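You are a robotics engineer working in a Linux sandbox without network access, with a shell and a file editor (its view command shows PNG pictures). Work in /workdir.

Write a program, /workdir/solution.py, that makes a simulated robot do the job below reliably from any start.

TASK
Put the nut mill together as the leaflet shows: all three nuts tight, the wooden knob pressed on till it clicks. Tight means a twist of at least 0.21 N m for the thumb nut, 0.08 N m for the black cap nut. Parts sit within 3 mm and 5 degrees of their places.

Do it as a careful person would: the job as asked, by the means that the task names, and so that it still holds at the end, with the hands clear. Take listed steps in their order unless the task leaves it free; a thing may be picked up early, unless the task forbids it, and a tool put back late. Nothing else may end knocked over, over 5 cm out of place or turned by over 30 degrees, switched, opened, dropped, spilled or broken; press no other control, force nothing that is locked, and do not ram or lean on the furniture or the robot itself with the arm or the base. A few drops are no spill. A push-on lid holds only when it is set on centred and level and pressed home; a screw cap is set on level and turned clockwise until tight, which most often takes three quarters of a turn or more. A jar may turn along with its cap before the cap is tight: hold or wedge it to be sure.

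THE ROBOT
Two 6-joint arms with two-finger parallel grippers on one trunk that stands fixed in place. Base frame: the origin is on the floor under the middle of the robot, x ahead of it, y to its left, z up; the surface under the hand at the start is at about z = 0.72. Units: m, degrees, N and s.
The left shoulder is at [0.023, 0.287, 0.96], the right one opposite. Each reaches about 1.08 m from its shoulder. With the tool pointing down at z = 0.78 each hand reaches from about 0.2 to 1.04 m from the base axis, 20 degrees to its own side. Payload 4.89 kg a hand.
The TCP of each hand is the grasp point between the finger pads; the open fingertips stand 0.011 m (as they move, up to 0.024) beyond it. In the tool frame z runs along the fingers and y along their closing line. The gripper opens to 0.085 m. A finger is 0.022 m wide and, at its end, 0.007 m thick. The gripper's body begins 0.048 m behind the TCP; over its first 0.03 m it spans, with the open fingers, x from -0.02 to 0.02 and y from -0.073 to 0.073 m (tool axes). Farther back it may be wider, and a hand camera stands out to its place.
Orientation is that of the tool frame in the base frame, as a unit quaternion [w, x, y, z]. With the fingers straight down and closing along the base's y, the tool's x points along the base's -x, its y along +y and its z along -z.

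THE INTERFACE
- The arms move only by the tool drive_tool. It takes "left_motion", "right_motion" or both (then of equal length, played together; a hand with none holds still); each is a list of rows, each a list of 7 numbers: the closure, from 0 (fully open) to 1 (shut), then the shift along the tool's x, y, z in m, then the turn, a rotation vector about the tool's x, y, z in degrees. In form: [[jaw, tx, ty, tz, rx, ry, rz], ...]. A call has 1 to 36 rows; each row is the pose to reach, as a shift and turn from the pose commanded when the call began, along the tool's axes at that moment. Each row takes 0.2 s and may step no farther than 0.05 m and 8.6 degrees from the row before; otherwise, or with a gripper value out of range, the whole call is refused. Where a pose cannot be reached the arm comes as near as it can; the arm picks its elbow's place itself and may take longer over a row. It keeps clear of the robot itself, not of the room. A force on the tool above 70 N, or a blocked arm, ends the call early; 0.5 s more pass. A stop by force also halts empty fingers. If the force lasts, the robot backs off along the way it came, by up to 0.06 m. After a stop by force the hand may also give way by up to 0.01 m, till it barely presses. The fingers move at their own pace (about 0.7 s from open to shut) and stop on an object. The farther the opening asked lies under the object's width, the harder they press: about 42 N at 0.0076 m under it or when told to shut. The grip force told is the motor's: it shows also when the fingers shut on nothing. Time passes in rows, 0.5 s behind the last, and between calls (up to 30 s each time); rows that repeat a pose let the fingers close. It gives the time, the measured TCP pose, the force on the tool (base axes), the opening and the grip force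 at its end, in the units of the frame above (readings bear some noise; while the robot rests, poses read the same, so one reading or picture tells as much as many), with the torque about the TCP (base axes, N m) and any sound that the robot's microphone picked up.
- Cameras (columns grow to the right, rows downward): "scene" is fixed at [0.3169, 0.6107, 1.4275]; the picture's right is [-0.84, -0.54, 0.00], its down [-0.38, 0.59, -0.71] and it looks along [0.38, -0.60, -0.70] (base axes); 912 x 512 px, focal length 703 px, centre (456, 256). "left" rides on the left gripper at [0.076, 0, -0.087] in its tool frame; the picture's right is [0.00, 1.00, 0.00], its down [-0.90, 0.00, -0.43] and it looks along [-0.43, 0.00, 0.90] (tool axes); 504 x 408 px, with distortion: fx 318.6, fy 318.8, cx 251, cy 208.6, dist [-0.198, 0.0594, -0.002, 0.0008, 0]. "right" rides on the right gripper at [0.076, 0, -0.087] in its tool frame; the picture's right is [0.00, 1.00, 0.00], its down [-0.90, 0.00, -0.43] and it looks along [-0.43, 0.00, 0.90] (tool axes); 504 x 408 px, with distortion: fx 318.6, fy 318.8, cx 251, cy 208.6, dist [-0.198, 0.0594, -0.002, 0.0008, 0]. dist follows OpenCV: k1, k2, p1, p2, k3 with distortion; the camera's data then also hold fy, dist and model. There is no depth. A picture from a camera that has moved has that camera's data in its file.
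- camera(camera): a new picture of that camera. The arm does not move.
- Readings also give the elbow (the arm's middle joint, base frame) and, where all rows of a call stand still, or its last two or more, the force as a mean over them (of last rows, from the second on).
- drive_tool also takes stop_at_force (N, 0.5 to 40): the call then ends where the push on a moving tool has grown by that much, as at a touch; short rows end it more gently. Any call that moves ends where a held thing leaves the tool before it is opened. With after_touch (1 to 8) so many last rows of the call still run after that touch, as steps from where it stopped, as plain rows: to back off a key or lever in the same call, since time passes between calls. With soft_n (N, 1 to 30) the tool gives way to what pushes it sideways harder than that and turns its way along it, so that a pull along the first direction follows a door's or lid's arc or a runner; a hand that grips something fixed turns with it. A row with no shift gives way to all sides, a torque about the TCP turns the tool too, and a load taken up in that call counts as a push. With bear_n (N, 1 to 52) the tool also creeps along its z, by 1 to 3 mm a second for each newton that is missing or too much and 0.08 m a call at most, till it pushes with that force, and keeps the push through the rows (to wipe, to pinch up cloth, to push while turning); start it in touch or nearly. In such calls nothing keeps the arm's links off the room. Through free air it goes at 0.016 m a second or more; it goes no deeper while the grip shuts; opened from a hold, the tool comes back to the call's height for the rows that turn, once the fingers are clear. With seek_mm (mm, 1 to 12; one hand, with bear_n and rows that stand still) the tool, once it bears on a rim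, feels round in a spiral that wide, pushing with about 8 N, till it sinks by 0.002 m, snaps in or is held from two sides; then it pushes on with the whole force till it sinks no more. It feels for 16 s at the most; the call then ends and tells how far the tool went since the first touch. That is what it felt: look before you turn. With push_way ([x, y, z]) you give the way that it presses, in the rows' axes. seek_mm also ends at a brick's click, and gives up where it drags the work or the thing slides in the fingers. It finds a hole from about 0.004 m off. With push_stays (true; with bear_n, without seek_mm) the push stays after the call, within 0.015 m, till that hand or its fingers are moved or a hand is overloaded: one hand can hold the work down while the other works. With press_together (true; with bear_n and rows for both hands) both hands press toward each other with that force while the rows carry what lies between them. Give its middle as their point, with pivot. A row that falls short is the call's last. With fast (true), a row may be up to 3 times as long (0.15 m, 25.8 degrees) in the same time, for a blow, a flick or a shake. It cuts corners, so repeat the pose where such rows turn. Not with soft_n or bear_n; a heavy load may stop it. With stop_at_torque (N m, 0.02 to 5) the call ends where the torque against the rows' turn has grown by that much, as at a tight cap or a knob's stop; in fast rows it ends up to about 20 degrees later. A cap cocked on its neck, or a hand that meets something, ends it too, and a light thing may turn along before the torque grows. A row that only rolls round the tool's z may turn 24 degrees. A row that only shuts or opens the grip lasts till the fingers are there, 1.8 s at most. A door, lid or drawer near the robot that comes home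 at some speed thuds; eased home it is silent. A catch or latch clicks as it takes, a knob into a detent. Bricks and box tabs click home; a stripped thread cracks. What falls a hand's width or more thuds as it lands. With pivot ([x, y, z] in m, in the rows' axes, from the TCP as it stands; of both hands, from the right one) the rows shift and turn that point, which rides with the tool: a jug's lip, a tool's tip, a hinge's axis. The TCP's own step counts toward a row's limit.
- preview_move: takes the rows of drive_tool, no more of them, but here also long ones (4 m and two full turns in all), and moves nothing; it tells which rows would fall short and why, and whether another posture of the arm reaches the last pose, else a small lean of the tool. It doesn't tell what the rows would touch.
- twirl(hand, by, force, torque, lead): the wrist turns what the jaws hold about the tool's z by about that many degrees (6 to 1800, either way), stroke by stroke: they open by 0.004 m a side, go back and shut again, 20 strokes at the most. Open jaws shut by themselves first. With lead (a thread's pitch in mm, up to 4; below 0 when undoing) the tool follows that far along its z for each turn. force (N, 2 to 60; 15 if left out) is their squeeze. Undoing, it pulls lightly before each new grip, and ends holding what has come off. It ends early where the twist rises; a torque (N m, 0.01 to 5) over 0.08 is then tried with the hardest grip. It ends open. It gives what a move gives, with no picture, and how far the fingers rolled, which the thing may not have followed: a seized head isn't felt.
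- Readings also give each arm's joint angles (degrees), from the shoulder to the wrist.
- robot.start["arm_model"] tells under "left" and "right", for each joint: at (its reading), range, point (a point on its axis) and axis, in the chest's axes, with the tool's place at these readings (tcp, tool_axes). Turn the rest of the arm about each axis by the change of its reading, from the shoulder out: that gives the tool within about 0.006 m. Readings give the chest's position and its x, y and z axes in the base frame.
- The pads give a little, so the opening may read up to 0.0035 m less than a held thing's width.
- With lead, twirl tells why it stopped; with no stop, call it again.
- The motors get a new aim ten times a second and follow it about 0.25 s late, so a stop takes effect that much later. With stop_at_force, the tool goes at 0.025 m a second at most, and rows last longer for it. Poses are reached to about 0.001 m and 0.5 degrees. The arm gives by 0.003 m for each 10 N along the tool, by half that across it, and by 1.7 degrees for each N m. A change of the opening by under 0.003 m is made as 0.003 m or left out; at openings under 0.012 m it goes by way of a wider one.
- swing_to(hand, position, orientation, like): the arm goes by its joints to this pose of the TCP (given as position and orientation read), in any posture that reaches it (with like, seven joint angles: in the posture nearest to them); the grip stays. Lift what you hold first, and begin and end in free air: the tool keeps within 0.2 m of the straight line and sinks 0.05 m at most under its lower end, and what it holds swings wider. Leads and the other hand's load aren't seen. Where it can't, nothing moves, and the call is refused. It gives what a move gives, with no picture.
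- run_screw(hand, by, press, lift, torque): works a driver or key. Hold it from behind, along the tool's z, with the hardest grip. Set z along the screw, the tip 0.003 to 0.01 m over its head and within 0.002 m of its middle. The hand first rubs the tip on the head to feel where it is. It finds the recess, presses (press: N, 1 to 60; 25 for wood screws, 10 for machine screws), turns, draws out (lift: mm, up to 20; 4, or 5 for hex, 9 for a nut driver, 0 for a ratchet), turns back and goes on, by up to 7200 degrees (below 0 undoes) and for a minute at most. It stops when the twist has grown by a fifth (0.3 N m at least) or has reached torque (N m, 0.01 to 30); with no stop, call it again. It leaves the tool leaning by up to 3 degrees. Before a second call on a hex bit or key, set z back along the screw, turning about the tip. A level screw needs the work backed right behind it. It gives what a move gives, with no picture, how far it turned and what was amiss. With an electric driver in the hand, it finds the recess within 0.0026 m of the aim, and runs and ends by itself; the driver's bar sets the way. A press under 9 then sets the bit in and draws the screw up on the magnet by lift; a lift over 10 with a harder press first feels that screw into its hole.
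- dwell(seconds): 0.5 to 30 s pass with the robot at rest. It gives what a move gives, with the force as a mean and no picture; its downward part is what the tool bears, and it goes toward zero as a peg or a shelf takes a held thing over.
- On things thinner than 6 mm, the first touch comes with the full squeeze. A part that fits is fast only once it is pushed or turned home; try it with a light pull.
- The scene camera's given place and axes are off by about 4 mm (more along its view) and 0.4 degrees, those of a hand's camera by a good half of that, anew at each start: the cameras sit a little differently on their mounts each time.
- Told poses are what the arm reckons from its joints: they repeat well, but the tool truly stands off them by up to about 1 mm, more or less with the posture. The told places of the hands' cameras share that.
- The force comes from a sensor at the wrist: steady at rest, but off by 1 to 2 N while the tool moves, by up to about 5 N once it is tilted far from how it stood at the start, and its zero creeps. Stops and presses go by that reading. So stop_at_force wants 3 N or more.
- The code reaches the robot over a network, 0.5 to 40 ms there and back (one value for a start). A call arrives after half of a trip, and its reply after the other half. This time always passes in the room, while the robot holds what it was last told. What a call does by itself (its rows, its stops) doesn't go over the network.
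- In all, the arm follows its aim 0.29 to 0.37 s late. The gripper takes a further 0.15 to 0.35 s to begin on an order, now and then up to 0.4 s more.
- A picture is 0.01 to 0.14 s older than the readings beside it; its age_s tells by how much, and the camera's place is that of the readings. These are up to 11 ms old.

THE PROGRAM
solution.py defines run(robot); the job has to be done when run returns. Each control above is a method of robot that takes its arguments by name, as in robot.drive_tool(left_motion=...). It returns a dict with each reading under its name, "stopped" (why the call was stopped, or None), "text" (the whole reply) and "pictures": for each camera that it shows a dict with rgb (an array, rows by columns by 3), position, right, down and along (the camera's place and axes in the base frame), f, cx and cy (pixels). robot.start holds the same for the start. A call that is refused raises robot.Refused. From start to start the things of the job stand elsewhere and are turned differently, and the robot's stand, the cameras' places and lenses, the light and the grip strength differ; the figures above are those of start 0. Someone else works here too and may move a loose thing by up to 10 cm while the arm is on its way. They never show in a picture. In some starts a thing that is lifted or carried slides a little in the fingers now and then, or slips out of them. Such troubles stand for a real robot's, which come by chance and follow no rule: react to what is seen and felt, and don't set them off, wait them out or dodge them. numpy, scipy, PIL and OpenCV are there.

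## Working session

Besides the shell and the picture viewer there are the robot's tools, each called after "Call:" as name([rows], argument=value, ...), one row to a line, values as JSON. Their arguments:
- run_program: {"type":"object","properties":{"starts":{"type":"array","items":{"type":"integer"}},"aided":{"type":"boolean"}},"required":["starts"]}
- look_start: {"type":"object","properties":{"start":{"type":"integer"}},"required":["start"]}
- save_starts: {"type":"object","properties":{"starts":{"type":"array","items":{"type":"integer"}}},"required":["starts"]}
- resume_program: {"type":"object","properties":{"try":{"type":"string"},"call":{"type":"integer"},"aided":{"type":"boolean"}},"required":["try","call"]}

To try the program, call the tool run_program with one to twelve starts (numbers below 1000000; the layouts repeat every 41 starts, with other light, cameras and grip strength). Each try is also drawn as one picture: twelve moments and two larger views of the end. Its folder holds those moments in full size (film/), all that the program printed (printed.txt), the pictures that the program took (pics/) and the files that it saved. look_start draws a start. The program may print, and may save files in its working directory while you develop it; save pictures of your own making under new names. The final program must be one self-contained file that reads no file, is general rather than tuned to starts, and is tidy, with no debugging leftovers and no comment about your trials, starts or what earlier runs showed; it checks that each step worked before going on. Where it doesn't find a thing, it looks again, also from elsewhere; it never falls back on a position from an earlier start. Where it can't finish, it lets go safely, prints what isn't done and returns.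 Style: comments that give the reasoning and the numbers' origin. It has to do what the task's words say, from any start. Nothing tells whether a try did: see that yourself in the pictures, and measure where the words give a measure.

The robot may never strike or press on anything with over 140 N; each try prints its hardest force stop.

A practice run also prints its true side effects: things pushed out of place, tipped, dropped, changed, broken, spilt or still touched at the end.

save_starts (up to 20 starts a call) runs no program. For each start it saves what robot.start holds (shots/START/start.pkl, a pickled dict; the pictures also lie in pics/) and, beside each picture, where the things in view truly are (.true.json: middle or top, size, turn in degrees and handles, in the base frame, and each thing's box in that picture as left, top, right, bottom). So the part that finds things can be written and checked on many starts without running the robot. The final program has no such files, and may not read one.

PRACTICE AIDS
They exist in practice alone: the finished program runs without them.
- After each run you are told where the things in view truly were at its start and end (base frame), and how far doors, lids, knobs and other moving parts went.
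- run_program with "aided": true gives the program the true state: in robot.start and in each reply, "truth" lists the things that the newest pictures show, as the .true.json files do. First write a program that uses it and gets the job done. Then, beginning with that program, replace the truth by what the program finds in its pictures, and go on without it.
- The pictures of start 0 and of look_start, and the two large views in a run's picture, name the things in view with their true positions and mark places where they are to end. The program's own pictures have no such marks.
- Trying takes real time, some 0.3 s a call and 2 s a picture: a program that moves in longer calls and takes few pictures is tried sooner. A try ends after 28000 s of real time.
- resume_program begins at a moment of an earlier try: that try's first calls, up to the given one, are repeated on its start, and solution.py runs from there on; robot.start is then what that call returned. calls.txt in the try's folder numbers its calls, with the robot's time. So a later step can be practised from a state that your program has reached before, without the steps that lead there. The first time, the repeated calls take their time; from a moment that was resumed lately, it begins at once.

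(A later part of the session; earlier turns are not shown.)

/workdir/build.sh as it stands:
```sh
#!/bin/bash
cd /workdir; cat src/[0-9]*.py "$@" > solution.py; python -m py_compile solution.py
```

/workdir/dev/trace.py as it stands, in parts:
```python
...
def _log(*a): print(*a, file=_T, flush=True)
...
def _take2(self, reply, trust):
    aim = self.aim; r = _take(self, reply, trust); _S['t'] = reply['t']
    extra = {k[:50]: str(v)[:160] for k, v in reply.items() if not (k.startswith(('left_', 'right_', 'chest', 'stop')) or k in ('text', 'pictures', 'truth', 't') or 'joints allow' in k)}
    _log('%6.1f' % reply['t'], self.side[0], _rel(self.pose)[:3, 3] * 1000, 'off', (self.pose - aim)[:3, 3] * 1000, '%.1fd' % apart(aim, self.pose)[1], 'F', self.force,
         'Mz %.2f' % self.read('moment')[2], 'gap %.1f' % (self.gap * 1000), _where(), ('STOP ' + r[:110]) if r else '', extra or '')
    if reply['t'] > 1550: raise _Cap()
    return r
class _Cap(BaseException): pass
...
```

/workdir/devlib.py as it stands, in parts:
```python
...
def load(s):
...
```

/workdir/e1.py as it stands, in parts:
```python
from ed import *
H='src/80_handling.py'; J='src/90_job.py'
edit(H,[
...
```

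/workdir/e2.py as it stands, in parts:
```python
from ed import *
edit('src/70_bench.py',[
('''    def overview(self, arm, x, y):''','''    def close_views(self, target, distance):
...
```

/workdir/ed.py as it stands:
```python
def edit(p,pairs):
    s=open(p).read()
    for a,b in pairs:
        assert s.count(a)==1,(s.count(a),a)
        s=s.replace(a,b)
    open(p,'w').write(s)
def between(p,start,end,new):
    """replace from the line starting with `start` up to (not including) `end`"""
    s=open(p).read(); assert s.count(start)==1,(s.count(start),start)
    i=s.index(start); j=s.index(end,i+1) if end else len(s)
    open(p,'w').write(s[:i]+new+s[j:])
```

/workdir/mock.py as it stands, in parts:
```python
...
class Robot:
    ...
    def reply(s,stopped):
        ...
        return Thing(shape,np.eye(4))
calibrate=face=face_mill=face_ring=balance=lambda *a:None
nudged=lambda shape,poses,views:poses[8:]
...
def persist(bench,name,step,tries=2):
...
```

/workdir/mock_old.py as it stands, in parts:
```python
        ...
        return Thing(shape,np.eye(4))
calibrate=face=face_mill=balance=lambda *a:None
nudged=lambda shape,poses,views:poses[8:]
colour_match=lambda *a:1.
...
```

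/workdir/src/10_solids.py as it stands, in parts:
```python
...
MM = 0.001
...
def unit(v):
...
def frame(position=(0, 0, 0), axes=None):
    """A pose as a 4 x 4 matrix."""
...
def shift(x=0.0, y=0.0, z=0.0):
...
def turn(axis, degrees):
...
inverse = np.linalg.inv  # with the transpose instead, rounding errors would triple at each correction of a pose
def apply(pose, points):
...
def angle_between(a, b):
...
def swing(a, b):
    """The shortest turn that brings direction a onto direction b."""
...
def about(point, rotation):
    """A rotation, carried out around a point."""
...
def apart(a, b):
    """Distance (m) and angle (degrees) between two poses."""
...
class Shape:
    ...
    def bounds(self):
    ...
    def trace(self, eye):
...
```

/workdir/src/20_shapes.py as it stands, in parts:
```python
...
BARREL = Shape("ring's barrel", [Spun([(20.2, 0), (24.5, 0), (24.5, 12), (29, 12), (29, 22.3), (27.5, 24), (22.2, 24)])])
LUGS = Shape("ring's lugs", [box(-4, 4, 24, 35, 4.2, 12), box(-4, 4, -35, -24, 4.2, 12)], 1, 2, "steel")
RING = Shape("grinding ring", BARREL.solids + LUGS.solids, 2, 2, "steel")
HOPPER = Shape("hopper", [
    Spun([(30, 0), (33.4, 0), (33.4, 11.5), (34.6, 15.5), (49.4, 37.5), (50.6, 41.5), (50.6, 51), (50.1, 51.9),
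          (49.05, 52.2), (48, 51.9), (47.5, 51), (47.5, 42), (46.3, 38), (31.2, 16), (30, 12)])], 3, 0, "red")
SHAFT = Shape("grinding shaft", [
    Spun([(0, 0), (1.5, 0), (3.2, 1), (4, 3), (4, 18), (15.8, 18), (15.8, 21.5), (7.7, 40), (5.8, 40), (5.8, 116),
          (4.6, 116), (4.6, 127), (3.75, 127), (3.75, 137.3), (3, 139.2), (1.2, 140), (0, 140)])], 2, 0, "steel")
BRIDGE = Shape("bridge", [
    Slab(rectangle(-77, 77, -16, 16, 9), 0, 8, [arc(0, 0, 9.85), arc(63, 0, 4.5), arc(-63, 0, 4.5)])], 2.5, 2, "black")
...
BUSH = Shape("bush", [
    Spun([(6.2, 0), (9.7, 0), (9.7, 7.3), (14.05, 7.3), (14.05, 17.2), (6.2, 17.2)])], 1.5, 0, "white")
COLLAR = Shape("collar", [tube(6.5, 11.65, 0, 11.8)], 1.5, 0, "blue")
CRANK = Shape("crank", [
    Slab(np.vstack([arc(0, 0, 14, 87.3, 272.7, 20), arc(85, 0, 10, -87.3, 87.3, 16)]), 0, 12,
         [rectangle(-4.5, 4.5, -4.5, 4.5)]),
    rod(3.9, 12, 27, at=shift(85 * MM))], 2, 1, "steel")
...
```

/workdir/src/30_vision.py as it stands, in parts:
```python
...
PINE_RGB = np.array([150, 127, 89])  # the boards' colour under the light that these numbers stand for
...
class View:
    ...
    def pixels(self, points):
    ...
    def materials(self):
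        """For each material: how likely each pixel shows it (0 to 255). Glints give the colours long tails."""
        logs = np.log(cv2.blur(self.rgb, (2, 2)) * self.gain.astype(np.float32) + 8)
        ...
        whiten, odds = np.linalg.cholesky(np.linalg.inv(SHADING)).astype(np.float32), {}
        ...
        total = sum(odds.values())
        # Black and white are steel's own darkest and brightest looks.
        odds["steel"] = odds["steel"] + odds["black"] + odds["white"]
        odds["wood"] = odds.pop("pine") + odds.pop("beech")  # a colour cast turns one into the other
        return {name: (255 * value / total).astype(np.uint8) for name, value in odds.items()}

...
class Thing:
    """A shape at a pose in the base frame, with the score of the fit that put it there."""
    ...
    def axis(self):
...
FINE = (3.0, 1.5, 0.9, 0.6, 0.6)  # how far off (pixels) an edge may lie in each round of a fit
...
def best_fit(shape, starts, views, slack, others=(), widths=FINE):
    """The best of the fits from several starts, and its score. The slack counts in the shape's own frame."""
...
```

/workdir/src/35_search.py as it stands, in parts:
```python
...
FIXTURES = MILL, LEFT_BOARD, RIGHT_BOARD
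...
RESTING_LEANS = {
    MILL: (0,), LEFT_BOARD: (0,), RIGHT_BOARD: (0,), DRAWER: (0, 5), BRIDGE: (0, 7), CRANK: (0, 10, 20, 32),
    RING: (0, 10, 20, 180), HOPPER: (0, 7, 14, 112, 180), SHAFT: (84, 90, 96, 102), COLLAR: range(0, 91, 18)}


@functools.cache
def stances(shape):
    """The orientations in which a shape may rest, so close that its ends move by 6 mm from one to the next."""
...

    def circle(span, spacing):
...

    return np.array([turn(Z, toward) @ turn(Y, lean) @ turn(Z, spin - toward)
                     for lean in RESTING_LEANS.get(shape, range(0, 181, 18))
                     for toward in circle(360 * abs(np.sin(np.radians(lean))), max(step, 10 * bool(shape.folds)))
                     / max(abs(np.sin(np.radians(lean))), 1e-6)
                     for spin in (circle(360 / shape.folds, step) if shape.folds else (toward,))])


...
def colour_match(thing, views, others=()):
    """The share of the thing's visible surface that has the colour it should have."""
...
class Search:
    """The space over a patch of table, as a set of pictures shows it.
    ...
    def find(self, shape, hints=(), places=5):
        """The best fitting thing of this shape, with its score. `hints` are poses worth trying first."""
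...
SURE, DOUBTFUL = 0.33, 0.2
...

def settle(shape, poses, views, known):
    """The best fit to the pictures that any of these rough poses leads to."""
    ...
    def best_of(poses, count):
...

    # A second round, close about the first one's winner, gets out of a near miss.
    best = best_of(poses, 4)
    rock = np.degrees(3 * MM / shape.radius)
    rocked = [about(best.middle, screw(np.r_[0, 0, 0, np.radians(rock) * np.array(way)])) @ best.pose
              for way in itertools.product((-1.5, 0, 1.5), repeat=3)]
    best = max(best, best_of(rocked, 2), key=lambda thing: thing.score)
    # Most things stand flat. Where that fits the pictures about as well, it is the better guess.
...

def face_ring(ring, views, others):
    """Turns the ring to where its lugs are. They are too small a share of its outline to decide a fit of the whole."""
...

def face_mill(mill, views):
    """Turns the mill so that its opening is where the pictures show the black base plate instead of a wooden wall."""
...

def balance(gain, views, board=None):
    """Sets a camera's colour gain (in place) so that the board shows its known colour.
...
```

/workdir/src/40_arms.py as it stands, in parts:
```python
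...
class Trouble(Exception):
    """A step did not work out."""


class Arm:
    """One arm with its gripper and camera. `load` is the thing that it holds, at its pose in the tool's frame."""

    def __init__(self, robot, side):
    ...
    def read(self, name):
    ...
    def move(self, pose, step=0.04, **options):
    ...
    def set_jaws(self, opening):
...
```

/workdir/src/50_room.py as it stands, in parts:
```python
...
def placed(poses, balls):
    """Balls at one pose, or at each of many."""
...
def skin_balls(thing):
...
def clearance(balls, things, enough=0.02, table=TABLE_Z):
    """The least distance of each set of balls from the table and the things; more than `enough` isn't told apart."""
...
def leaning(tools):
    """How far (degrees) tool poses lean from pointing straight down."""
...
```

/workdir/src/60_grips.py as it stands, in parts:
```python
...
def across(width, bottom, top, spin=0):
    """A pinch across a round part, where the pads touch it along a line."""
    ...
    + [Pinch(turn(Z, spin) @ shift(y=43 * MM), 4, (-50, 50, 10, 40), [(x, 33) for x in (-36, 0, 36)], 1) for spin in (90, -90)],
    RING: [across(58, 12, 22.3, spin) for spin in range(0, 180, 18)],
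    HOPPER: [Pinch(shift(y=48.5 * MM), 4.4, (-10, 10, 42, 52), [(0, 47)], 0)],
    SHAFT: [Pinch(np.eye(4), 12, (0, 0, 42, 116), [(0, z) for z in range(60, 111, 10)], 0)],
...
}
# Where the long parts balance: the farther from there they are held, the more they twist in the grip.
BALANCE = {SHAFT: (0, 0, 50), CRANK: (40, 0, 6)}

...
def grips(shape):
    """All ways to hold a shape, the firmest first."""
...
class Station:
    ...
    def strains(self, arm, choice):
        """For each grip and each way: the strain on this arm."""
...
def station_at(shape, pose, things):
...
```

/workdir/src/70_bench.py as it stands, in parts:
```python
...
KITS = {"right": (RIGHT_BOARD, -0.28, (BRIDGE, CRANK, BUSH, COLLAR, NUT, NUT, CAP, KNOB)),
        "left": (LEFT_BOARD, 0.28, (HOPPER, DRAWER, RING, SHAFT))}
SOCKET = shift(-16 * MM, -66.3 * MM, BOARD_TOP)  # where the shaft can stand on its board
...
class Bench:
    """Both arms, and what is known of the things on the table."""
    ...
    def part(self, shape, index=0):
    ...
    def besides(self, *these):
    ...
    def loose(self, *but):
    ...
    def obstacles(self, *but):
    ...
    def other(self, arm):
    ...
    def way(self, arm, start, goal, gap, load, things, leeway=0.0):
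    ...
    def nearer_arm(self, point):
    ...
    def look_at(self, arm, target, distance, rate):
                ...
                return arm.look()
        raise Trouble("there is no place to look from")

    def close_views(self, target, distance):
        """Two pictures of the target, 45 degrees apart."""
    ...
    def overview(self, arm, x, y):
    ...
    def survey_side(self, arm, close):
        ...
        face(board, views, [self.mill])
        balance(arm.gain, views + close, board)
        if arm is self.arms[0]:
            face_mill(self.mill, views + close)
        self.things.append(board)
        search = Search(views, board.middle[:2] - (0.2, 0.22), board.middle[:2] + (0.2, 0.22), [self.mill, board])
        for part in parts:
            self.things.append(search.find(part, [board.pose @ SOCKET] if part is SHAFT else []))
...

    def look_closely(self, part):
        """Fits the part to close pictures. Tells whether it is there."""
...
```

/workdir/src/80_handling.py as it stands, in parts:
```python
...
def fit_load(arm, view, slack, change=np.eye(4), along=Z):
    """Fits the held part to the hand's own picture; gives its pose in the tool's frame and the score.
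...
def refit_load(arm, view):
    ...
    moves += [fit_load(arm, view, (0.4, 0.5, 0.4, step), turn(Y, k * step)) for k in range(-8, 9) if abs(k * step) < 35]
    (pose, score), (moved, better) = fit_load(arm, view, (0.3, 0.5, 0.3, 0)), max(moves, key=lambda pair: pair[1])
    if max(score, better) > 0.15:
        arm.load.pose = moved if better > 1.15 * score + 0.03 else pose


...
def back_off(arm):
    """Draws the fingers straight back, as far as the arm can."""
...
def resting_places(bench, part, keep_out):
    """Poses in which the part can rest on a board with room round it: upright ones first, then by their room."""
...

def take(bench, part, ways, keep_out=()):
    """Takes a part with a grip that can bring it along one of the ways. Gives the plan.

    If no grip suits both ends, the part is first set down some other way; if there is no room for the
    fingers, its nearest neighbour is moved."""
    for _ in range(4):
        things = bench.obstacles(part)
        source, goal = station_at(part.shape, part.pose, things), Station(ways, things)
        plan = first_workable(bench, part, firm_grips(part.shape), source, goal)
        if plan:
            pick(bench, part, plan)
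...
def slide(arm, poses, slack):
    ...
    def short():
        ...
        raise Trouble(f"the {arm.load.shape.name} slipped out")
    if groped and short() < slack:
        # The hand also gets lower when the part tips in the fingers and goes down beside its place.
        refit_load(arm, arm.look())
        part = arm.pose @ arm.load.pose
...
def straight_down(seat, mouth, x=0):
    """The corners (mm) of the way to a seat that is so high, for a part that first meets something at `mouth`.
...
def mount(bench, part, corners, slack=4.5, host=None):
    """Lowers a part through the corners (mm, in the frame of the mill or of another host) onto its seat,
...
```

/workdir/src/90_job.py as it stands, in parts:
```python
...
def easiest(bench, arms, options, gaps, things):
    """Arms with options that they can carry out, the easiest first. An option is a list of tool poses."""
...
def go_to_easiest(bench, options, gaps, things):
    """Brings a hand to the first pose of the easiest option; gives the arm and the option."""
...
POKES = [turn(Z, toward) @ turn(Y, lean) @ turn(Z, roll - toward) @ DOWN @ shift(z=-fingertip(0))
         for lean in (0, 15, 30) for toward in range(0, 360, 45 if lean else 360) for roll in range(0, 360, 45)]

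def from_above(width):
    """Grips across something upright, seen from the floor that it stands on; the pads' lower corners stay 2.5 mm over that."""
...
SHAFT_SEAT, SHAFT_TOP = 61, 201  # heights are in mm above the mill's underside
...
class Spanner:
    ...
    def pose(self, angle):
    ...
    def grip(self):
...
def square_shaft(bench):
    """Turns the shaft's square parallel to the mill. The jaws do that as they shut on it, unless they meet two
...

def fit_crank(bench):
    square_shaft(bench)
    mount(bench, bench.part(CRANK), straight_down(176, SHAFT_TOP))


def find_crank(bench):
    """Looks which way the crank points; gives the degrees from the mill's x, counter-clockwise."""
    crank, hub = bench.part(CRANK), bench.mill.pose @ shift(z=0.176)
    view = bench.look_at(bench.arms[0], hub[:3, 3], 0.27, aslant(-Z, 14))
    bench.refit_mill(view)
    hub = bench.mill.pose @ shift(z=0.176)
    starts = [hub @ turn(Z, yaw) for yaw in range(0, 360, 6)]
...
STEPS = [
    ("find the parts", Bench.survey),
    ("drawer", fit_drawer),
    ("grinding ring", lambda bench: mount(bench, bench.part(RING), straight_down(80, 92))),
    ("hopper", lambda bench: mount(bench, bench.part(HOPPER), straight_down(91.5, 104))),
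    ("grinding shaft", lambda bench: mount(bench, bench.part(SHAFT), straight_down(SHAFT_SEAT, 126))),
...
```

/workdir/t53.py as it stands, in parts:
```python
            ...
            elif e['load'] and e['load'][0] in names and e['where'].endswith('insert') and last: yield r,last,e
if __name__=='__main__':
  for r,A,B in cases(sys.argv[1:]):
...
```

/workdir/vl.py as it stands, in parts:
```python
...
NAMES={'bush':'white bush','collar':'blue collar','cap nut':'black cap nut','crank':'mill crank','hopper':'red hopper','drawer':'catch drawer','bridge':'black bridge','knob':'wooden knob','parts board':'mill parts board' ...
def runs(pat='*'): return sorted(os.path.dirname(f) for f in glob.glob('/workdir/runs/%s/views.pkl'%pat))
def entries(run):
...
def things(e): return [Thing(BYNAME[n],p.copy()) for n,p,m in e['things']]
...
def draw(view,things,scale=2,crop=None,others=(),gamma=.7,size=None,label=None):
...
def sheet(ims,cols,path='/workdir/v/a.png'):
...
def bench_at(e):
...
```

```bash
cd /workdir && cp -r src src_021 && python - <<'EOF'
from ed import *
edit('src/30_vision.py',[('''        # Black and white are steel's own darkest and brightest looks.
        odds["steel"] = odds["steel"] + odds["black"] + odds["white"]
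''','''        # Black and white are steel's own darkest and brightest looks, and brass too is white where a lamp glares on it.
        odds["steel"] = odds["steel"] + odds["black"] + odds["white"]
        odds["brass"] = odds["brass"] + 0.5 * odds["white"]
''')])
between('src/35_search.py','def balance(',None,'''def balance(gain, views):
    """Sets a camera's colour gain (in place) so that what looks like wood has the boards' colour: most of it is board."""
    for _ in range(2):
        wood = [view.rgb[view.materials["wood"] > 200] for view in views]
        gain[:] = PINE_RGB / np.median(np.vstack([PINE_RGB / gain] + wood), 0)
        for view in views:
            del view.materials
''')
edit('src/35_search.py',[
('''    RING: (0, 10, 20, 180), HOPPER: (0, 7, 14, 112, 180), SHAFT: (84, 90, 96, 102), COLLAR: range(0, 91, 18)}
''','''    RING: (0, 10, 20, 180), HOPPER: (0, 7, 14, 112, 180), SHAFT: (84, 90, 96, 102), COLLAR: range(0, 91, 18)}
BARS = CRANK, BRIDGE  # after a fall these may also stand on a long edge
'''),
('''    return np.array([turn(Z, toward) @ turn(Y, lean) @ turn(Z, spin - toward)
                     for lean in RESTING_LEANS.get(shape, range(0, 181, 18))
                     for toward in circle(360 * abs(np.sin(np.radians(lean))), max(step, 10 * bool(shape.folds)))
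                     / max(abs(np.sin(np.radians(lean))), 1e-6)
                     for spin in (circle(360 / shape.folds, step) if shape.folds else (toward,))])
''','''    leaning_ones = [turn(Z, toward) @ turn(Y, lean) @ turn(Z, spin - toward)
                    for lean in RESTING_LEANS.get(shape, range(0, 181, 18))
                    for toward in circle(360 * abs(np.sin(np.radians(lean))), max(step, 10 * bool(shape.folds)))
                    / max(abs(np.sin(np.radians(lean))), 1e-6)
                    for spin in (circle(360 / shape.folds, step) if shape.folds else (toward,))]
    on_edge = [turn(Z, yaw) @ turn(Y, pitch) @ turn(X, roll) for roll in (90, -90) for pitch in (-8, 0, 8)
               for yaw in circle(360 / shape.folds, step)] if shape in BARS else []
    return np.array(leaning_ones + on_edge)
'''),
('''def settle(shape, poses, views, known):''','''def seated(shape, poses, known):
    """The poses, raised or lowered until the shape rests on the table or on a known thing."""
    poses, skin = np.array(poses), skin_balls(Thing(shape, np.eye(4)))
    for _ in range(3):
        poses[:, 2, 3] -= clearance(placed(poses, skin), known)
    return poses


def settle(shape, poses, views, known):'''),
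('''    # A second round, close about the first one's winner, gets out of a near miss.
    best = best_of(poses, 4)
''','''    best = best_of(poses, 4)
    if best.score < SURE and len(poses) > 1:  # the colours tell a place better than its height
        best = max(best, best_of(seated(shape, poses, known), 3), key=lambda thing: thing.score)
    # A last round, close about the winner, gets out of a near miss.
'''),
])
between('src/35_search.py','def face_ring(','def face_mill(','''def face_ring(pose, views, others, spins=range(0, 180, 5)):
    """The ring's pose, turned to where its lugs are, and their score. They are too small a share of its
    outline to decide a fit of the whole."""
    starts = [pose @ turn(Z, spin) for spin in spins]
    return best_fit(LUGS, starts, views, (0.01, 0.01, 0.01, 0.01, 0.01, 3), [*others, Thing(BARREL, pose)], FINE[1:])


''')
edit('src/60_grips.py',[
('''    RING: [across(58, 12, 22.3, spin) for spin in range(0, 180, 18)],
''','''    # The ring is best held where the fingers don't hide its lugs.
    RING: [across(58, 12, 22.3, spin)._replace(cost=np.cos(np.radians(spin)) ** 2) for spin in range(0, 180, 18)],
'''),
('''# Where the long parts balance: the farther from there they are held, the more they twist in the grip.
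BALANCE = {SHAFT: (0, 0, 50), CRANK: (40, 0, 6)}''','''# Where the long parts are best held: the farther from there, the more they twist in the grip. The shaft
# balances there; the crank balances at 40 mm, but it is its hub that has to bear a push.
BALANCE = {SHAFT: (0, 0, 50), CRANK: (33, 0, 6)}'''),
])
edit('src/40_arms.py',[('''    """A step did not work out."""
''','''    """A step did not work out."""


class NoView(Trouble):
    """No hand gets to where it could see a place."""
''')])
edit('src/70_bench.py',[
('raise Trouble("there is no place to look from")','raise NoView("there is no place to look from")'),
('''        balance(arm.gain, views + close, board)
''',''),
('''        search = Search(views, board.middle[:2] - (0.2, 0.22), board.middle[:2] + (0.2, 0.22), [self.mill, board])
''','''        # Parts lie up to 0.1 m beside their board; behind it stand other people's things.
        search = Search(views, board.middle[:2] - (0.2, 0.22), board.middle[:2] + (0.17, 0.22), [self.mill, board])
'''),
])
between('src/70_bench.py','    def look_closely(',None,'''    def look_closely(self, guess, known):
        """What close pictures show of a part at or near a guessed place."""
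        shape, middle = guess.shape, guess.middle
        views = self.close_views(middle, 0.16 + 1.2 * shape.radius)
        found = settle(shape, [guess.pose], views, known)
        if shape.radius < 0.025:  # from afar, a small part looks much the same any way up
            turned = settle(shape, frame(middle) @ stances(shape) @ frame(-shape.middle), views, known)
            found = max(found, turned, key=lambda thing: thing.score)
        if found.score < SURE:
            nearby = Search(views, middle[:2] - 0.06, middle[:2] + 0.06, known).find(shape, places=2)
            found = max(found, nearby, key=lambda thing: thing.score)
        if shape is RING:
            found.pose, _ = face_ring(found.pose, views, known)
        return found

    def review(self, x, y, part):
        """Searches a patch of table for a part, and for its neighbours if they too have moved. Yields the likeliest finds."""
        views = self.overview(self.nearer_arm((x, y)), x, y)
        near = [other for other in self.loose(part) if max(abs(other.middle[:2] - (x, y))) < 0.15]
        moved = [other for other in near if colour_match(other, views, [self.mill]) < 0.25]
        search = Search(views, (x - 0.21, y - 0.21), (x + 0.21, y + 0.21), self.besides(part, *moved))
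        for thing in moved:
            found = search.find(thing.shape, [thing.pose])
            if found.score > DOUBTFUL:
                thing.pose, thing.score = found.pose, found.score
                search.known.append(thing)
        for _ in range(2):
            search.known.append(search.find(part.shape, [part.pose]))
            if search.known[-1].score < 0.1:
                break
            yield search.known[-1]

    def guesses(self, part):
        """Where a part may be: where it was last seen, then round there, then on both sides of the mill."""
        if part.score > 0.1:
            yield part
        x, y, _ = self.mill.middle
        for patch in (np.minimum(part.middle[:2], (x + 0.05, np.inf)), (x, y - 0.28), (x, y + 0.28), (x, y)):
            with contextlib.suppress(NoView):
                yield from self.review(*patch, part)

    def locate(self, part):
        """Finds a part anew. Other things of its colour can score over DOUBTFUL too, so such a find counts only
        where it bears out a sure one, or when nothing better turns up."""
        best = Thing(part.shape, part.pose)
        for guess in self.guesses(part):
            with contextlib.suppress(NoView):
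                found = self.look_closely(guess, self.besides(part))
                best = max(best, found, key=lambda thing: thing.score)
                confirmed = guess.score > SURE and np.linalg.norm(found.middle - guess.middle) < 5 * MM
                if found.score > (DOUBTFUL if confirmed else SURE - 0.04):
                    best = found
                    break
        if best.score < DOUBTFUL:
            part.score = 0.0
            raise Trouble(f"the {part.shape.name} is not to be seen")
        part.pose, part.score = best.pose, best.score
''')
edit('src/80_handling.py',[
('''    (pose, score), (moved, better) = fit_load(arm, view, (0.3, 0.5, 0.3, 0)), max(moves, key=lambda pair: pair[1])
    if max(score, better) > 0.15:
        arm.load.pose = moved if better > 1.15 * score + 0.03 else pose
''','''    if arm.load.shape.radius > 0.045:  # a long part does show its distance, so any slide can be told
        moves += [fit_load(arm, view, (2, 0.5, 2, 3), shift(x * MM, 0, z * MM)) for x in (-6, -3, 0, 3, 6) for z in (0, 3)]
    (pose, score), (moved, better) = fit_load(arm, view, (0.3, 0.5, 0.3, 0)), max(moves, key=lambda pair: pair[1])
    if max(score, better) > 0.15:
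        arm.load.pose = moved if better > 1.15 * score + 0.03 else pose
    if arm.load.shape is RING:  # it may roll between the pads; its lugs show that to about a degree
        turned, score = face_ring(view.tool @ arm.load.pose, [view], [], range(-12, 13, 3))
        if score > 0.2 and apart(turned, view.tool @ arm.load.pose)[1] > 2:
            arm.load.pose = inverse(view.tool) @ turned
'''),
('''    if groped and short() < slack:
        # The hand also gets lower when the part tips in the fingers and goes down beside its place.
''','''    if (groped or arm.load.shape in BARS) and short() < slack:
        # The hand also gets lower when the part tips in the fingers; a bar does that at a few N.
'''),
('''def take(bench, part, ways, keep_out=()):''','''def tip_over(bench, bar):
    """Pushes a bar that stands on its long edge over onto its underside, 7 mm under its top."""
    near, spot = unit(bar.axis * (1, 1, 0)), apply(bar.pose, bar.shape.middle * (1, 1, 0) + (0, 0, 5 * MM))
    spot[2] += 0.4 * (bar.shape.bounds[1][1] + 0 * MM)
    options = [[frame(spot + far * near) @ poke for far in (0.03, -0.005)] for poke in POKES]
    arm, (_, beyond) = go_to_easiest(bench, options, (0,), bench.obstacles(bar))
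    arm.move(beyond, step=3 * MM, stop_at_force=8)
    back_off(arm)
    bar.pose = about(spot * (1, 1, 0) + (0, 0, skin_balls(bar)[:, 2].min()) - 6 * MM * near, swing(bar.axis, Z)) @ bar.pose


def take(bench, part, ways, keep_out=()):'''),
])
EOF
grep -n "easiest\|POKES" src/*.py | cut -c1-120
```

```text
src/80_handling.py:196:    options = [[frame(spot + far * near) @ poke for far in (0.03, -0.005)] for poke in POKES]
src/80_handling.py:197:    arm, (_, beyond) = go_to_easiest(bench, options, (0,), bench.obstacles(bar))
src/90_job.py:5:def easiest(bench, arms, options, gaps, things):
src/90_job.py:6:    """Arms with options that they can carry out, the easiest first. An option is a list of tool poses."
src/90_job.py:12:def go_to_easiest(bench, options, gaps, things):
src/90_job.py:13:    """Brings a hand to the first pose of the easiest option; gives the arm and the option."""
src/90_job.py:14:    for arm, poses in itertools.islice(easiest(bench, bench.arms, np.array(options), gaps, things), 20)
src/90_job.py:21:POKES = [turn(Z, toward) @ turn(Y, lean) @ turn(Z, roll - toward) @ DOWN @ shift(z=-fingertip(0))
src/90_job.py:66:    options = [[mill.pose @ shift(0, y, 0.029) @ poke for y in (start, end)] for poke in POKES]
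src/90_job.py:67:    arm, (first, last) = go_to_easiest(bench, options, (0,), bench.obstacles(drawer))
src/90_job.py:227:    arm, (_, *poses) = go_to_easiest(bench, options, (0.022, 8.6 * MM), bench.obstacles(shaft))
src/90_job.py:266:        for _, poses in itertools.islice(easiest(bench, [arm], options, (0,), bench.obstacles()), 0, 6
src/90_job.py:319:    options = [[frame(top + above * Z) @ poke for above in (0.03, 0)] for poke in POKES]
src/90_job.py:320:    arm, (above, pressed) = go_to_easiest(bench, options, (0,), bench.obstacles(knob))
```

```bash
cd /workdir && python - <<'EOF'
from ed import *
s=open('src/90_job.py').read()
i=s.index('def easiest('); j=s.index('def from_above(')
block=s[i:j]
s=s[:i]+s[j:]
open('src/90_job.py','w').write(s)
between('src/80_handling.py','def tip_over(','def take(',block+'''def tip_over(bench, bar):
    """Pushes a bar that stands on its long edge over onto its underside. The fingers meet it 5 mm above its
    middle: high enough to tip it, and to pass over it once it lies."""
    spot, near = apply(bar.pose, (bar.shape.middle[0], 0, 5 * MM)) + 5 * MM * Z, unit(bar.axis * (1, 1, 0))
    options = [[frame(spot + far * near) @ poke for far in (0.028, -0.003)] for poke in POKES]
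    arm, (_, beyond) = go_to_easiest(bench, options, (0,), bench.obstacles(bar))
    arm.move(beyond, step=3 * MM, stop_at_force=8)
    back_off(arm)


''')
edit('src/80_handling.py',[('''    If no grip suits both ends, the part is first set down some other way; if there is no room for the
    fingers, its nearest neighbour is moved."""
    for _ in range(4):
''','''    If no grip suits both ends, the part is first set down some other way; if there is no room for the
    fingers, its nearest neighbour is moved."""
    if part.shape in BARS and abs(part.axis[2]) < 0.5:
        tip_over(bench, part)
        bench.locate(part)
    for _ in range(4):
''')])
edit('src/90_job.py',[('''def fit_crank(bench):
    square_shaft(bench)
    mount(bench, bench.part(CRANK), straight_down(176, SHAFT_TOP))
''','''def fit_crank(bench):
    def on_shaft():
        return crank.middle[2] > bench.mill.pose[2, 3] + 0.15

    crank = bench.part(CRANK)
    if on_shaft():  # an earlier attempt let go of it there, but it may have fallen off
        bench.locate(crank)
    if not on_shaft():
        square_shaft(bench)
    mount(bench, crank, straight_down(176, SHAFT_TOP))
''')])
EOF
./build.sh && cat > t55.py <<'EOF'
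"""regression of survey search + close looks on the logs of full runs"""
from vl import *
def terr(shape,th,Es):
    c=[t for e in Es for t in e['truth'] if t['name']==NAMES.get(shape.name,shape.name)]
    if not c: return None,None
    t=min(c,key=lambda t:np.linalg.norm(th.middle-t['centre'])); tilt=angle_between(th.axis,Z); dt=abs(tilt-t['tilt'])
    if shape in (COLLAR,BRIDGE): dt=min(dt,abs(180-tilt-t['tilt']))
    return np.linalg.norm(th.middle-t['centre'])*1000,dt
def survey(r,E):
    S=[e for e in E if 'survey' in e['where']]; T=things(E[len(S)]); G={}
    for side in ('right','left'):
        B,_,parts=KITS[side]; O=[e for e in S if e['side']==side and 'overview' in e['where']][-6:]
        last=[e for e in E if e['side']==side and 'survey' not in e['where']]
        if not last or not O or not [t for t in T if t.shape is B]: continue
        g=G[side]=np.ones(3); vs=[view(e,last[0]['mount'],g) for e in O]; balance(g,vs); board=[t for t in T if t.shape is B][0]
        if 'c' in MODE: continue
        search=Search(vs,board.middle[:2]-(0.2,0.22),board.middle[:2]+(0.17,0.22),[T[0],board])
        for p in parts:
            c=time.process_time(); th=search.find(p,[board.pose@SOCKET] if p is SHAFT else []); search.known.append(th); d,dt=terr(p,th,O)
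            print(r[-8:],'far',p.name.split()[-1],'%.2f'%th.score,'%.1f %.0f'%(d,dt) if d is not None else 'nan nan','%.1fs'%(time.process_time()-c),flush=True)
    return G
def close(r,E,G):
    for k,e in enumerate(E[:-1]):
        if e['where'].endswith('look_closely/close_views/look_at') and E[k+1]['where']==e['where'] and E[k-1]['where']!=e['where']:
            b=bench_at(e); vs=[view(x,None,G[x['side']]) for x in E[k:k+2]]
            miss=lambda t:sum(np.linalg.norm(v.pixels(t.middle)-v.centre) for v in vs)
            part=min(b.things[1:],key=miss); b.close_views=lambda *a:vs
            c=time.process_time(); th=b.look_closely(part,b.besides(part)); d,dt=terr(part.shape,th,E[k:k+2])
            print(r[-8:],'close%d'%k,part.shape.name.split()[-1],'%.2f'%th.score,'%.1f %.0f'%(d,dt) if d is not None else 'nan nan','%.1fs'%(time.process_time()-c),flush=True)
if __name__=='__main__':
    MODE=os.environ.get('MODE',''); A=sys.argv[1:]; R=runs(os.environ.get('RUNS','02*'))
    for r in R[int(A[0][1])::2] if A[0][0]=='h' else [runs('*_start'+a)[-1] for a in A]:
        E=entries(r); G=survey(r,E)
        if len(G)==2 and 'f' not in MODE: close(r,E,G)
EOF
cat > s55.py <<'EOF'
import collections,numpy as np
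rows=[l.split() for f in ('v/o1.txt','v/o2.txt') for l in open(f)]
good=collections.defaultdict(list); bad=[]
for r in rows:
    if len(r)!=7: print(' '.join(r)); continue
    ok=float(r[4])<(3.5 if r[1]=='far' else 2.5) and float(r[5])<12
    (good[r[2],r[1][:3]].append((float(r[3]),float(r[6][:-1]))) if ok else bad.append(' '.join(r)))
for k,v in sorted(good.items()): v=np.array(v); print(k,len(v),'lowest',np.sort(v[:,0])[:4],'median %.2f'%np.median(v[:,0]),'time %.1f/%.1f'%(v[:,1].mean(),v[:,1].max()))
print('\n'.join(bad))
EOF
export OMP_NUM_THREADS=1 OPENBLAS_NUM_THREADS=1; (python t55.py h0 > v/o1.txt 2>&1 & python t55.py h1 > v/o2.txt 2>&1; wait); python s55.py
```

```text
('bridge', 'clo') 10 lowest [0.52 0.53 0.6  0.61] median 0.61 time 0.6/0.8
('bridge', 'far') 17 lowest [0.51 0.53 0.55 0.57] median 0.59 time 4.8/7.0
('bush', 'clo') 10 lowest [0.45 0.47 0.49 0.49] median 0.55 time 1.1/1.4
('bush', 'far') 15 lowest [0.47 0.48 0.49 0.51] median 0.63 time 1.7/2.6
('collar', 'clo') 8 lowest [0.59 0.62 0.62 0.64] median 0.64 time 0.9/1.2
('collar', 'far') 17 lowest [0.51 0.55 0.56 0.59] median 0.68 time 1.2/1.7
('crank', 'clo') 11 lowest [0.46 0.52 0.53 0.54] median 0.55 time 0.8/0.9
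('crank', 'far') 17 lowest [0.48 0.48 0.49 0.49] median 0.54 time 4.7/9.2
('drawer', 'clo') 24 lowest [0.46 0.47 0.48 0.5 ] median 0.52 time 0.7/1.2
('drawer', 'far') 17 lowest [0.49 0.51 0.52 0.53] median 0.54 time 4.2/7.6
('hopper', 'clo') 10 lowest [0.4  0.42 0.42 0.44] median 0.44 time 0.8/1.1
('hopper', 'far') 17 lowest [0.44 0.46 0.46 0.48] median 0.51 time 4.4/6.2
('knob', 'clo') 7 lowest [0.46 0.46 0.48 0.53] median 0.53 time 1.1/1.4
('knob', 'far') 17 lowest [0.46 0.47 0.48 0.5 ] median 0.56 time 2.0/2.8
('nut', 'clo') 33 lowest [0.35 0.39 0.4  0.45] median 0.51 time 1.2/1.6
('nut', 'far') 51 lowest [0.39 0.4  0.41 0.44] median 0.53 time 1.8/2.6
('ring', 'clo') 11 lowest [0.44 0.45 0.49 0.5 ] median 0.50 time 2.7/3.6
('ring', 'far') 17 lowest [0.4  0.41 0.44 0.45] median 0.49 time 3.7/6.3
('shaft', 'clo') 14 lowest [0.33 0.37 0.37 0.37] median 0.40 time 0.5/0.7
('shaft', 'far') 17 lowest [0.3  0.32 0.34 0.37] median 0.41 time 2.9/4.4
_start58 far bush 0.43 2.6 21 2.0s
start104 close83 bush 0.18 340.4 132 2.1s
_start65 far bush 0.45 1.6 180 1.8s
start111 close117 ring 0.09 563.2 11 6.5s
start111 close125 ring 0.13 636.7 27 6.8s
start111 close133 ring 0.09 576.6 33 7.5s
start111 close153 shaft 0.18 172.4 0 6.1s
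_start85 close122 crank 0.19 157.1 59 6.0s
_start85 close130 crank 0.22 157.1 60 5.7s
```

```bash
cd /workdir
cat > t56.py <<'EOF'
from t55 import *
E=entries(85); ks=[k for k,e in enumerate(E) if 'review' in e['where'] and k>112][:6]; print(ks)
b=bench_at(E[ks[0]]); vs=[view(E[k]) for k in ks]; b.overview=lambda *a:vs; crank=b.part(CRANK)
c=time.process_time()
for th in b.review(*crank.middle[:2],crank): print('%.2f'%th.score,th.middle*1000,th.axis,terr(CRANK,th,[E[k] for k in ks]),'%.1fs'%(time.process_time()-c)); first=th if 'first' not in dir() else first
sheet([draw(v,[first],scale=2,crop=150) for v in vs],3)
crank.pose=first.pose
spot, near = apply(crank.pose, (CRANK.middle[0], 0, 5 * MM)) + 5 * MM * Z, unit(crank.axis * (1, 1, 0))
options = np.array([[frame(spot + far * near) @ poke for far in (0.028, -0.003)] for poke in POKES])
print('spot',spot*1000,len(list(easiest(b,b.arms,options,(0,),b.obstacles(crank)))))
E=entries(65)
for k in (83,89):
    b=bench_at(E[k]); g=np.ones(3); balance(g,[view(e,None,g) for e in E[3:9]]); vs=[view(x,None,g) for x in E[k:k+2]]; b.close_views=lambda *a:vs; p=b.part(BUSH)
    p.pose=about(p.middle,turn(X,180))@p.pose
    th=b.look_closely(p,b.besides(p)); print('%.2f'%th.score,terr(BUSH,th,E[k:k+2]))
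EOF
python t56.py
```

```text
[116, 117, 118, 119, 120, 121]
0.45 [ 870.8 -558.4  740.9] [0.9 0.4 0.1] (np.float64(1.2616704679791775), np.float64(5.097994495914335)) 9.4s
0.26 [1028.5 -548.2  743.7] [-0.7  0.2  0.7] (np.float64(158.86974973371753), np.float64(42.06563299639114)) 28.8s
spot [ 863.1 -562.   745.2] 107
0.39 (np.float64(0.6578691647950362), np.float64(0.00015997039042758843))
0.41 (np.float64(0.42884490240031947), np.float64(0.00015447877515839536))
```

View /workdir/v/a.png

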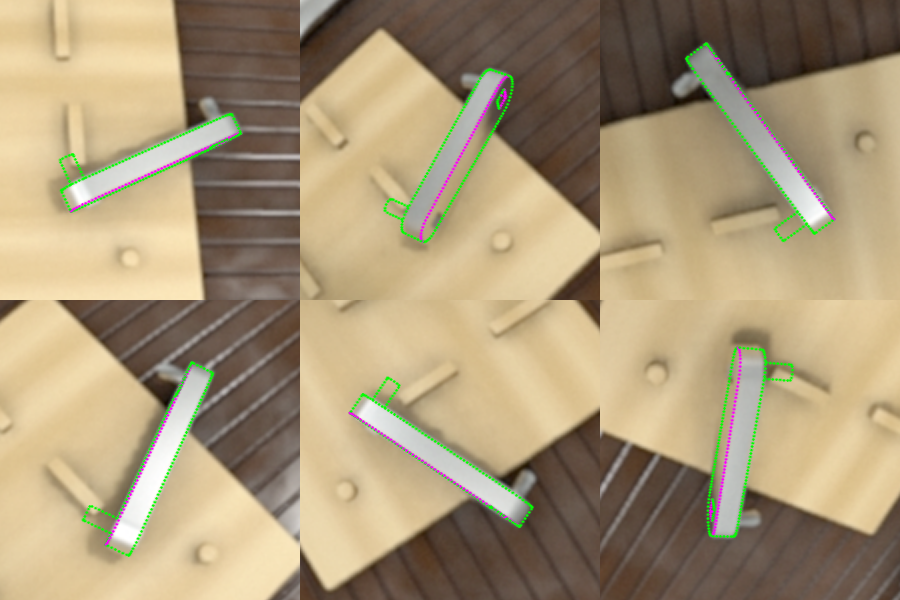

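```bash
cd /workdir && python - <<'EOF'
from ed import *
edit('src/35_search.py',[('''    # A last round, close about the winner, gets out of a near miss.
''','''    if shape is CRANK:  # its bar looks much the same after any half turn about its middle
        flips = [best.pose @ about((shape.middle[0], 0, 6 * MM), turn(axis, 180)) for axis in (X, Y, Z)]
        best = max(best, *map(judged, flips), key=lambda thing: thing.score)
    # A last round, close about the winner, gets out of a near miss.
''')])
EOF
python t56.py
```

```text
[116, 117, 118, 119, 120, 121]
0.52 [ 870.6 -557.7  740.7] [0.9 0.4 0.1] (np.float64(0.9278773177521855), np.float64(5.239486945250093)) 12.3s
0.29 [1039.7 -548.3  733. ] [ 0.7 -0.2 -0.7] (np.float64(170.11548020674292), np.float64(41.9442338933201)) 39.5s
spot [ 862.9 -561.4  744.9] 107
0.39 (np.float64(0.6578691647950362), np.float64(0.00015997039042758843))
0.41 (np.float64(0.42884490240031947), np.float64(0.00015447877515839536))
```

View /workdir/v/a.png

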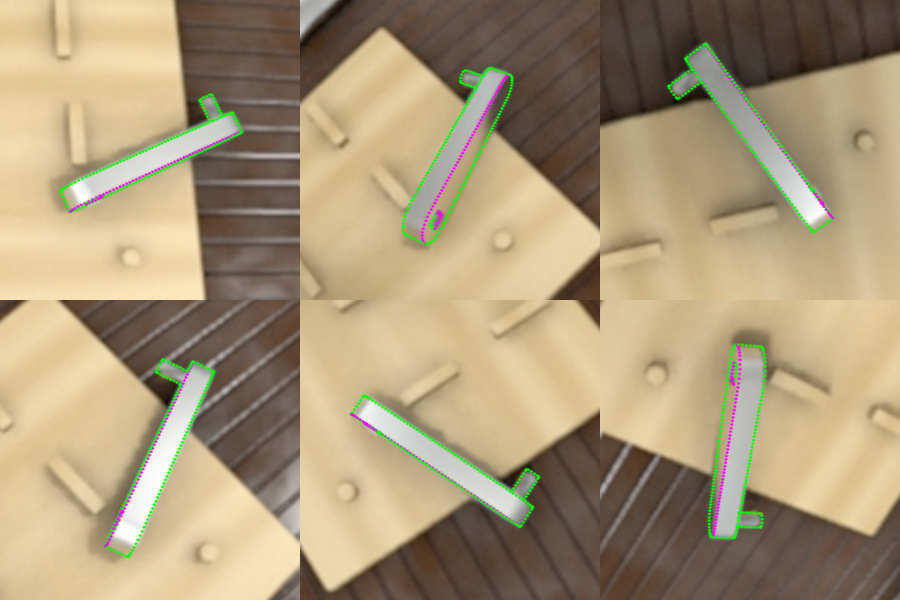

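```bash
cd /workdir && python - <<'EOF'
from ed import *
edit('mock.py',[("calibrate=face=face_mill=face_ring=balance=lambda *a:None","calibrate=face=face_mill=balance=lambda *a:None\nface_ring=lambda pose,*a:(pose,.3)")])
edit('dev/trace.py',[("if reply['t'] > 1550: raise _Cap()","if reply['t'] > _S.get('cap', 1650): raise _Cap()")])
open('dev/drops.py','w').write('''

# ======== development only: my own deliberate drops, to exercise the recovery paths
_carry = carry
def carry(bench, arm, pose):
    if 'drop' not in _S:
        rng = _S['rng'] = np.random.default_rng(int(abs(bench.mill.pose[:2, 3]).sum() * 1e7) % 100003)
        names = ['drawer', 'grinding ring', 'hopper', 'grinding shaft', 'bridge', 'thumb nut', 'bush', 'collar', 'crank', 'cap nut', 'knob']
        _S['drop'] = list(rng.choice(names, 2, replace=False, p=np.array([1, 1, 1, .5, 1, 1, 1.3, 1.2, 1.5, 1.5, 1]) / 12)); print('test drops:', *_S['drop'])
    if arm.load.shape.name in _S['drop'] and apart(arm.taken, arm.pose)[0] < 0.01:
        _S['drop'].remove(arm.load.shape.name); h = _S['rng'].uniform(0.04, 0.08); _log('       TEST DROP', arm.load.shape.name, 'from %.0f' % (h * 1000))
        arm.move(shift(z=h) @ arm.aim, step=0.02); arm.set_jaws(arm.grip.width + 6 * MM); arm.set_jaws(0)
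        raise Trouble('test drop of the ' + arm.load.shape.name)
    return _carry(bench, arm, pose)
''')
EOF
export OMP_NUM_THREADS=1 OPENBLAS_NUM_THREADS=1; (python mock.py 42 44 > v/o1.txt 2>&1 & python mock.py 48 63 > v/o2.txt 2>&1; wait); cat v/o1.txt v/o2.txt | cut -c1-150 | uniq -c | head -50; cat t40.py
```

```text
      1 #### start 42
      1   slow cap nut cpu 14
      1 The nut mill is put together.
      1 sim 910 cpu 87 calls 386 pics 109 rss 144 ['96588', '47488', '0']
      1 #### start 44
      1   set aside drawer True 9.7s
      1   slow drawer cpu 19
      1   slow grinding ring cpu 12
      1   set aside bush True 10.2s
      1   few edge points mill body 7 fit_bush/mount/insert/refit_host/refit_mill
      1   slow bush cpu 37
      1   slow cap nut cpu 14
      1 The nut mill is put together.
      1 sim 963 cpu 134 calls 380 pics 115 rss 158 ['104624', '48244', '0']
      1 #### start 48
      1   set aside thumb nut True 4.9s
      1   set aside thumb nut True 4.7s
      1   slow drawer cpu 17
      1   few edge points mill body 13 fit_bush/mount/insert/refit_host/refit_mill
      1   slow cap nut cpu 14
      1 The nut mill is put together.
      1 sim 987 cpu 104 calls 405 pics 117 rss 146 ['99084', '47468', '0']
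      1 #### start 63
      1   set aside knob True 11.0s
      1   slow drawer cpu 20
      1   set aside grinding shaft True 33.3s
      1   slow grinding shaft cpu 51
      1   slow first thumb nut cpu 14
      1   set aside bush True 23.1s
      1   set aside bush False 1.8s
      1   set aside crank True 12.6s
      1   set aside bush False 1.8s
      1   set aside cap nut True 6.9s
      1   set aside bush False 1.5s
      1   set aside cap nut True 6.1s
      1 bush: no grip suits the bush
      1   set aside bush False 1.8s
      1   set aside cap nut True 4.9s
      1   set aside bush False 2.0s
      1   set aside cap nut True 5.4s
      1   set aside bush False 2.0s
      1   set aside cap nut True 5.2s
      1   set aside bush False 2.0s
      1   set aside cap nut True 4.8s
      1 bush: no grip suits the bush
      1   slow bush cpu 110
      1 Not done: bush, collar, crank, cap nut, crank turned for the knob, knob, shaft centred, crank as in the leaflet
      1 sim 1014 cpu 225 calls 407 pics 129 rss 158 ['110756', '47468', '0']
from vl import *
for s in (56,57,65,67):
    E=entries(s); print(s); last=None
    for e in E:
        c=truth(e,'crank'); m=truth(e,'mill body')
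        if c and c['centre'][2]>.85 and not e['load'] or (c and e['load'] and e['load'][0]=='knob' and e['where'].endswith('insert')):
            M=e['things'][0][1]; o=M[:3,3]
            row=''
            for n in('crank','grinding shaft','cap nut','bridge','bush','collar','knob'):
                t=truth(e,n)
                if t and t['centre'][2]>.8: row+=' %s %s t%s'%(n[-5:],np.round((np.array(t['centre'])-(np.r_[m['centre'][:2],.72] if m else o))*1000).astype(int),t.get('tilt'))
            row+=' yaw %s/%s'%(c.get('yaw'),m and m.get('yaw'))
            if row!=last: print('  ',e['n'],e['where'].split('/')[0][:9],e['where'].split('/')[-1][:9],row)
            last=row
print(E[-1]['truth'][0])
```

```bash
cd /workdir && cat > t57.py <<'EOF'
import mock,sys
from mock import *
mock.VERBOSE=True
R=mock.R=Robot(int(sys.argv[1])); b=Bench(R); 
W=R.W
import io,contextlib
with contextlib.redirect_stdout(io.StringIO()):
    for name,step in STEPS:
        if name=='bush': break
        mock.persist(b,name,step)
pickle.dump([(t.shape.name,t.pose,t in b.mounted) for t in b.things],open('v/b63.pkl','wb'))
_p=mock.pick
def pick(bench,part,plan):
    g=plan.grip; print('PLAN',part.shape.name,plan.arm.side,'cost %.1f/%.1f'%(plan.cost,g.cost),'width %.0f'%(g.width*1000),'lean %.0f->%.0f'%(leaning(plan.start@g.pose),leaning(plan.way[-1]@g.pose)),plan.way[-1][:3,3],plan.way[-1][:3,2]); _p(bench,part,plan)
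mock.pick=pick
print(b.mill.middle,b.part(BUSH).middle,[t.middle for t in b.things if t.shape in FIXTURES])
mock.persist(b,'bush',fit_bush,1)
EOF
python t57.py 63 | cut -c1-170
```

```text
[ 0.883 -0.075  0.804] [ 0.726 -0.392  0.73 ] [array([ 0.883, -0.075,  0.804]), array([ 0.868, -0.388,  0.727]), array([0.843, 0.187, 0.731])]
PLAN bush right cost 3.4/2.5 width 27 lean 0->0 [ 0.87  -0.266  0.744] [-0.001  0.001 -1.   ]
   holds bush 28.1 right lean 0
   touches rboard -1.2 fit_bush/mount/take/set_aside/set_aside/put_down
   let go bush [  -7.694 -191.219   22.247] axis [-0.001  0.001 -1.   ]
   touches rboard -0.1 fit_bush/mount/take/set_aside/set_aside/put_down/let_go/set_jaws
  set aside bush True 24.6s
  set aside bush False 1.5s
PLAN crank right cost 1.3/0.6 width 26 lean 0->0 [0.855 0.065 0.727] [ 0.003 -0.001  1.   ]
   holds crank 25.6 right lean 0
   touches lboard -1.5 fit_bush/mount/take/clear_away/set_aside/set_aside/put_down
   let go crank [-31.527 139.538   4.762] axis [ 0.003 -0.001  1.   ]
   touches lboard -0.4 fit_bush/mount/take/clear_away/set_aside/set_aside/put_down/let_go/set_jaws
  set aside crank True 15.4s
  set aside bush False 1.2s
PLAN cap nut right cost 1.6/0.7 width 30 lean 0->0 [ 0.875 -0.348  0.727] [ 0.001 -0.001  1.   ]
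   holds cap 29.0 right lean 0
   touches rboard -1.0 fit_bush/mount/take/clear_away/set_aside/set_aside/put_down
   let go cap [  -0.044 -273.343    5.041] axis [ 0.001 -0.001  1.   ]
  set aside cap nut True 6.2s
  set aside bush False 0.9s
PLAN cap nut right cost 2.3/1.8 width 30 lean 0->0 [ 0.875 -0.348  0.727] [ 0.001 -0.001  1.   ]
   holds cap 29.0 right lean 0
   let go cap [  -0.042 -273.329    5.041] axis [ 0.001 -0.001  1.   ]
  set aside cap nut True 3.8s
bush: no grip suits the bush
== bush sim 138 cpu 68.4
```

```bash
cd /workdir && cat > t58.py <<'EOF'
from vl import *
np.set_printoptions(precision=3)
T=pickle.load(open('v/b63.pkl','rb')); b=bench_at(dict(things=T)); part=b.part(BUSH)
G=grips(BUSH); lean=lambda g:round(angle_between(g.pose[:3,2],-Z))
print(sorted(collections.Counter((lean(g),round(g.width*1000)) for g in G).items()))
def show(pose,label):
    st=station_at(BUSH,pose,b.obstacles(part))
    for arm in b.arms:
        S=st.strains(arm,G); print(label,arm.side,sorted(collections.Counter((lean(g),round(g.width*1000)) for g,s in zip(G,S) if np.isfinite(s.min())).items()))
    return st
print(part.pose[:3,3],part.axis); show(part.pose,'start')
P=resting_places(b,part,[]); print(len(P))
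for p in P:
    if p[2,2]<-.5: print(p[:3,3]); show(p,'headlong')
for p in [p for p in P if abs(p[2,2])<.5][:3]: print(p[:3,3],p[:3,2]); show(p,'lying')
EOF
python t58.py
```

```text
[((0, 27), 36), ((15, 27), 72), ((30, 27), 72), ((45, 27), 72), ((60, 27), 84), ((75, 27), 84), ((90, 17), 1458), ((90, 27), 84), ((105, 27), 84), ((120, 27), 84), ((135, 27), 84), ((150, 27), 82), ((165, 27), 84), ((180, 27), 40)]
[ 0.726 -0.392  0.739] [-0. -0. -1.]
start right [((120, 27), 2), ((135, 27), 4), ((150, 27), 8), ((165, 27), 12), ((180, 27), 16)]
start left [((135, 27), 4)]
28
[0.855 0.065 0.744]
headlong right [((150, 27), 4), ((165, 27), 4)]
headlong left [((150, 27), 4), ((165, 27), 4), ((180, 27), 10)]
[ 0.87  -0.266  0.744]
headlong right [((150, 27), 4), ((165, 27), 4), ((180, 27), 10)]
headlong left []
[0.843 0.066 0.741] [-0.998  0.068  0.003]
lying right [((30, 27), 18), ((45, 27), 32), ((60, 27), 48), ((75, 27), 56), ((90, 17), 626), ((90, 27), 56)]
lying left [((30, 27), 5), ((45, 27), 20), ((60, 27), 24), ((75, 27), 28), ((90, 17), 1284), ((90, 27), 36), ((105, 27), 18)]
[0.843 0.071 0.741] [-0.898 -0.44   0.002]
lying right [((45, 27), 4), ((60, 27), 8), ((75, 27), 26), ((90, 17), 674), ((90, 27), 26)]
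lying left [((30, 27), 5), ((45, 27), 8), ((60, 27), 16), ((75, 27), 46), ((90, 17), 1284), ((90, 27), 72), ((105, 27), 56), ((120, 27), 16)]
[0.842 0.062 0.741] [-0.83   0.557  0.003]
lying right [((30, 27), 18), ((45, 27), 32), ((60, 27), 48), ((75, 27), 56), ((90, 17), 1280), ((90, 27), 72)]
lying left [((30, 27), 5), ((45, 27), 32), ((60, 27), 48), ((75, 27), 56), ((90, 17), 1384), ((90, 27), 72)]
```

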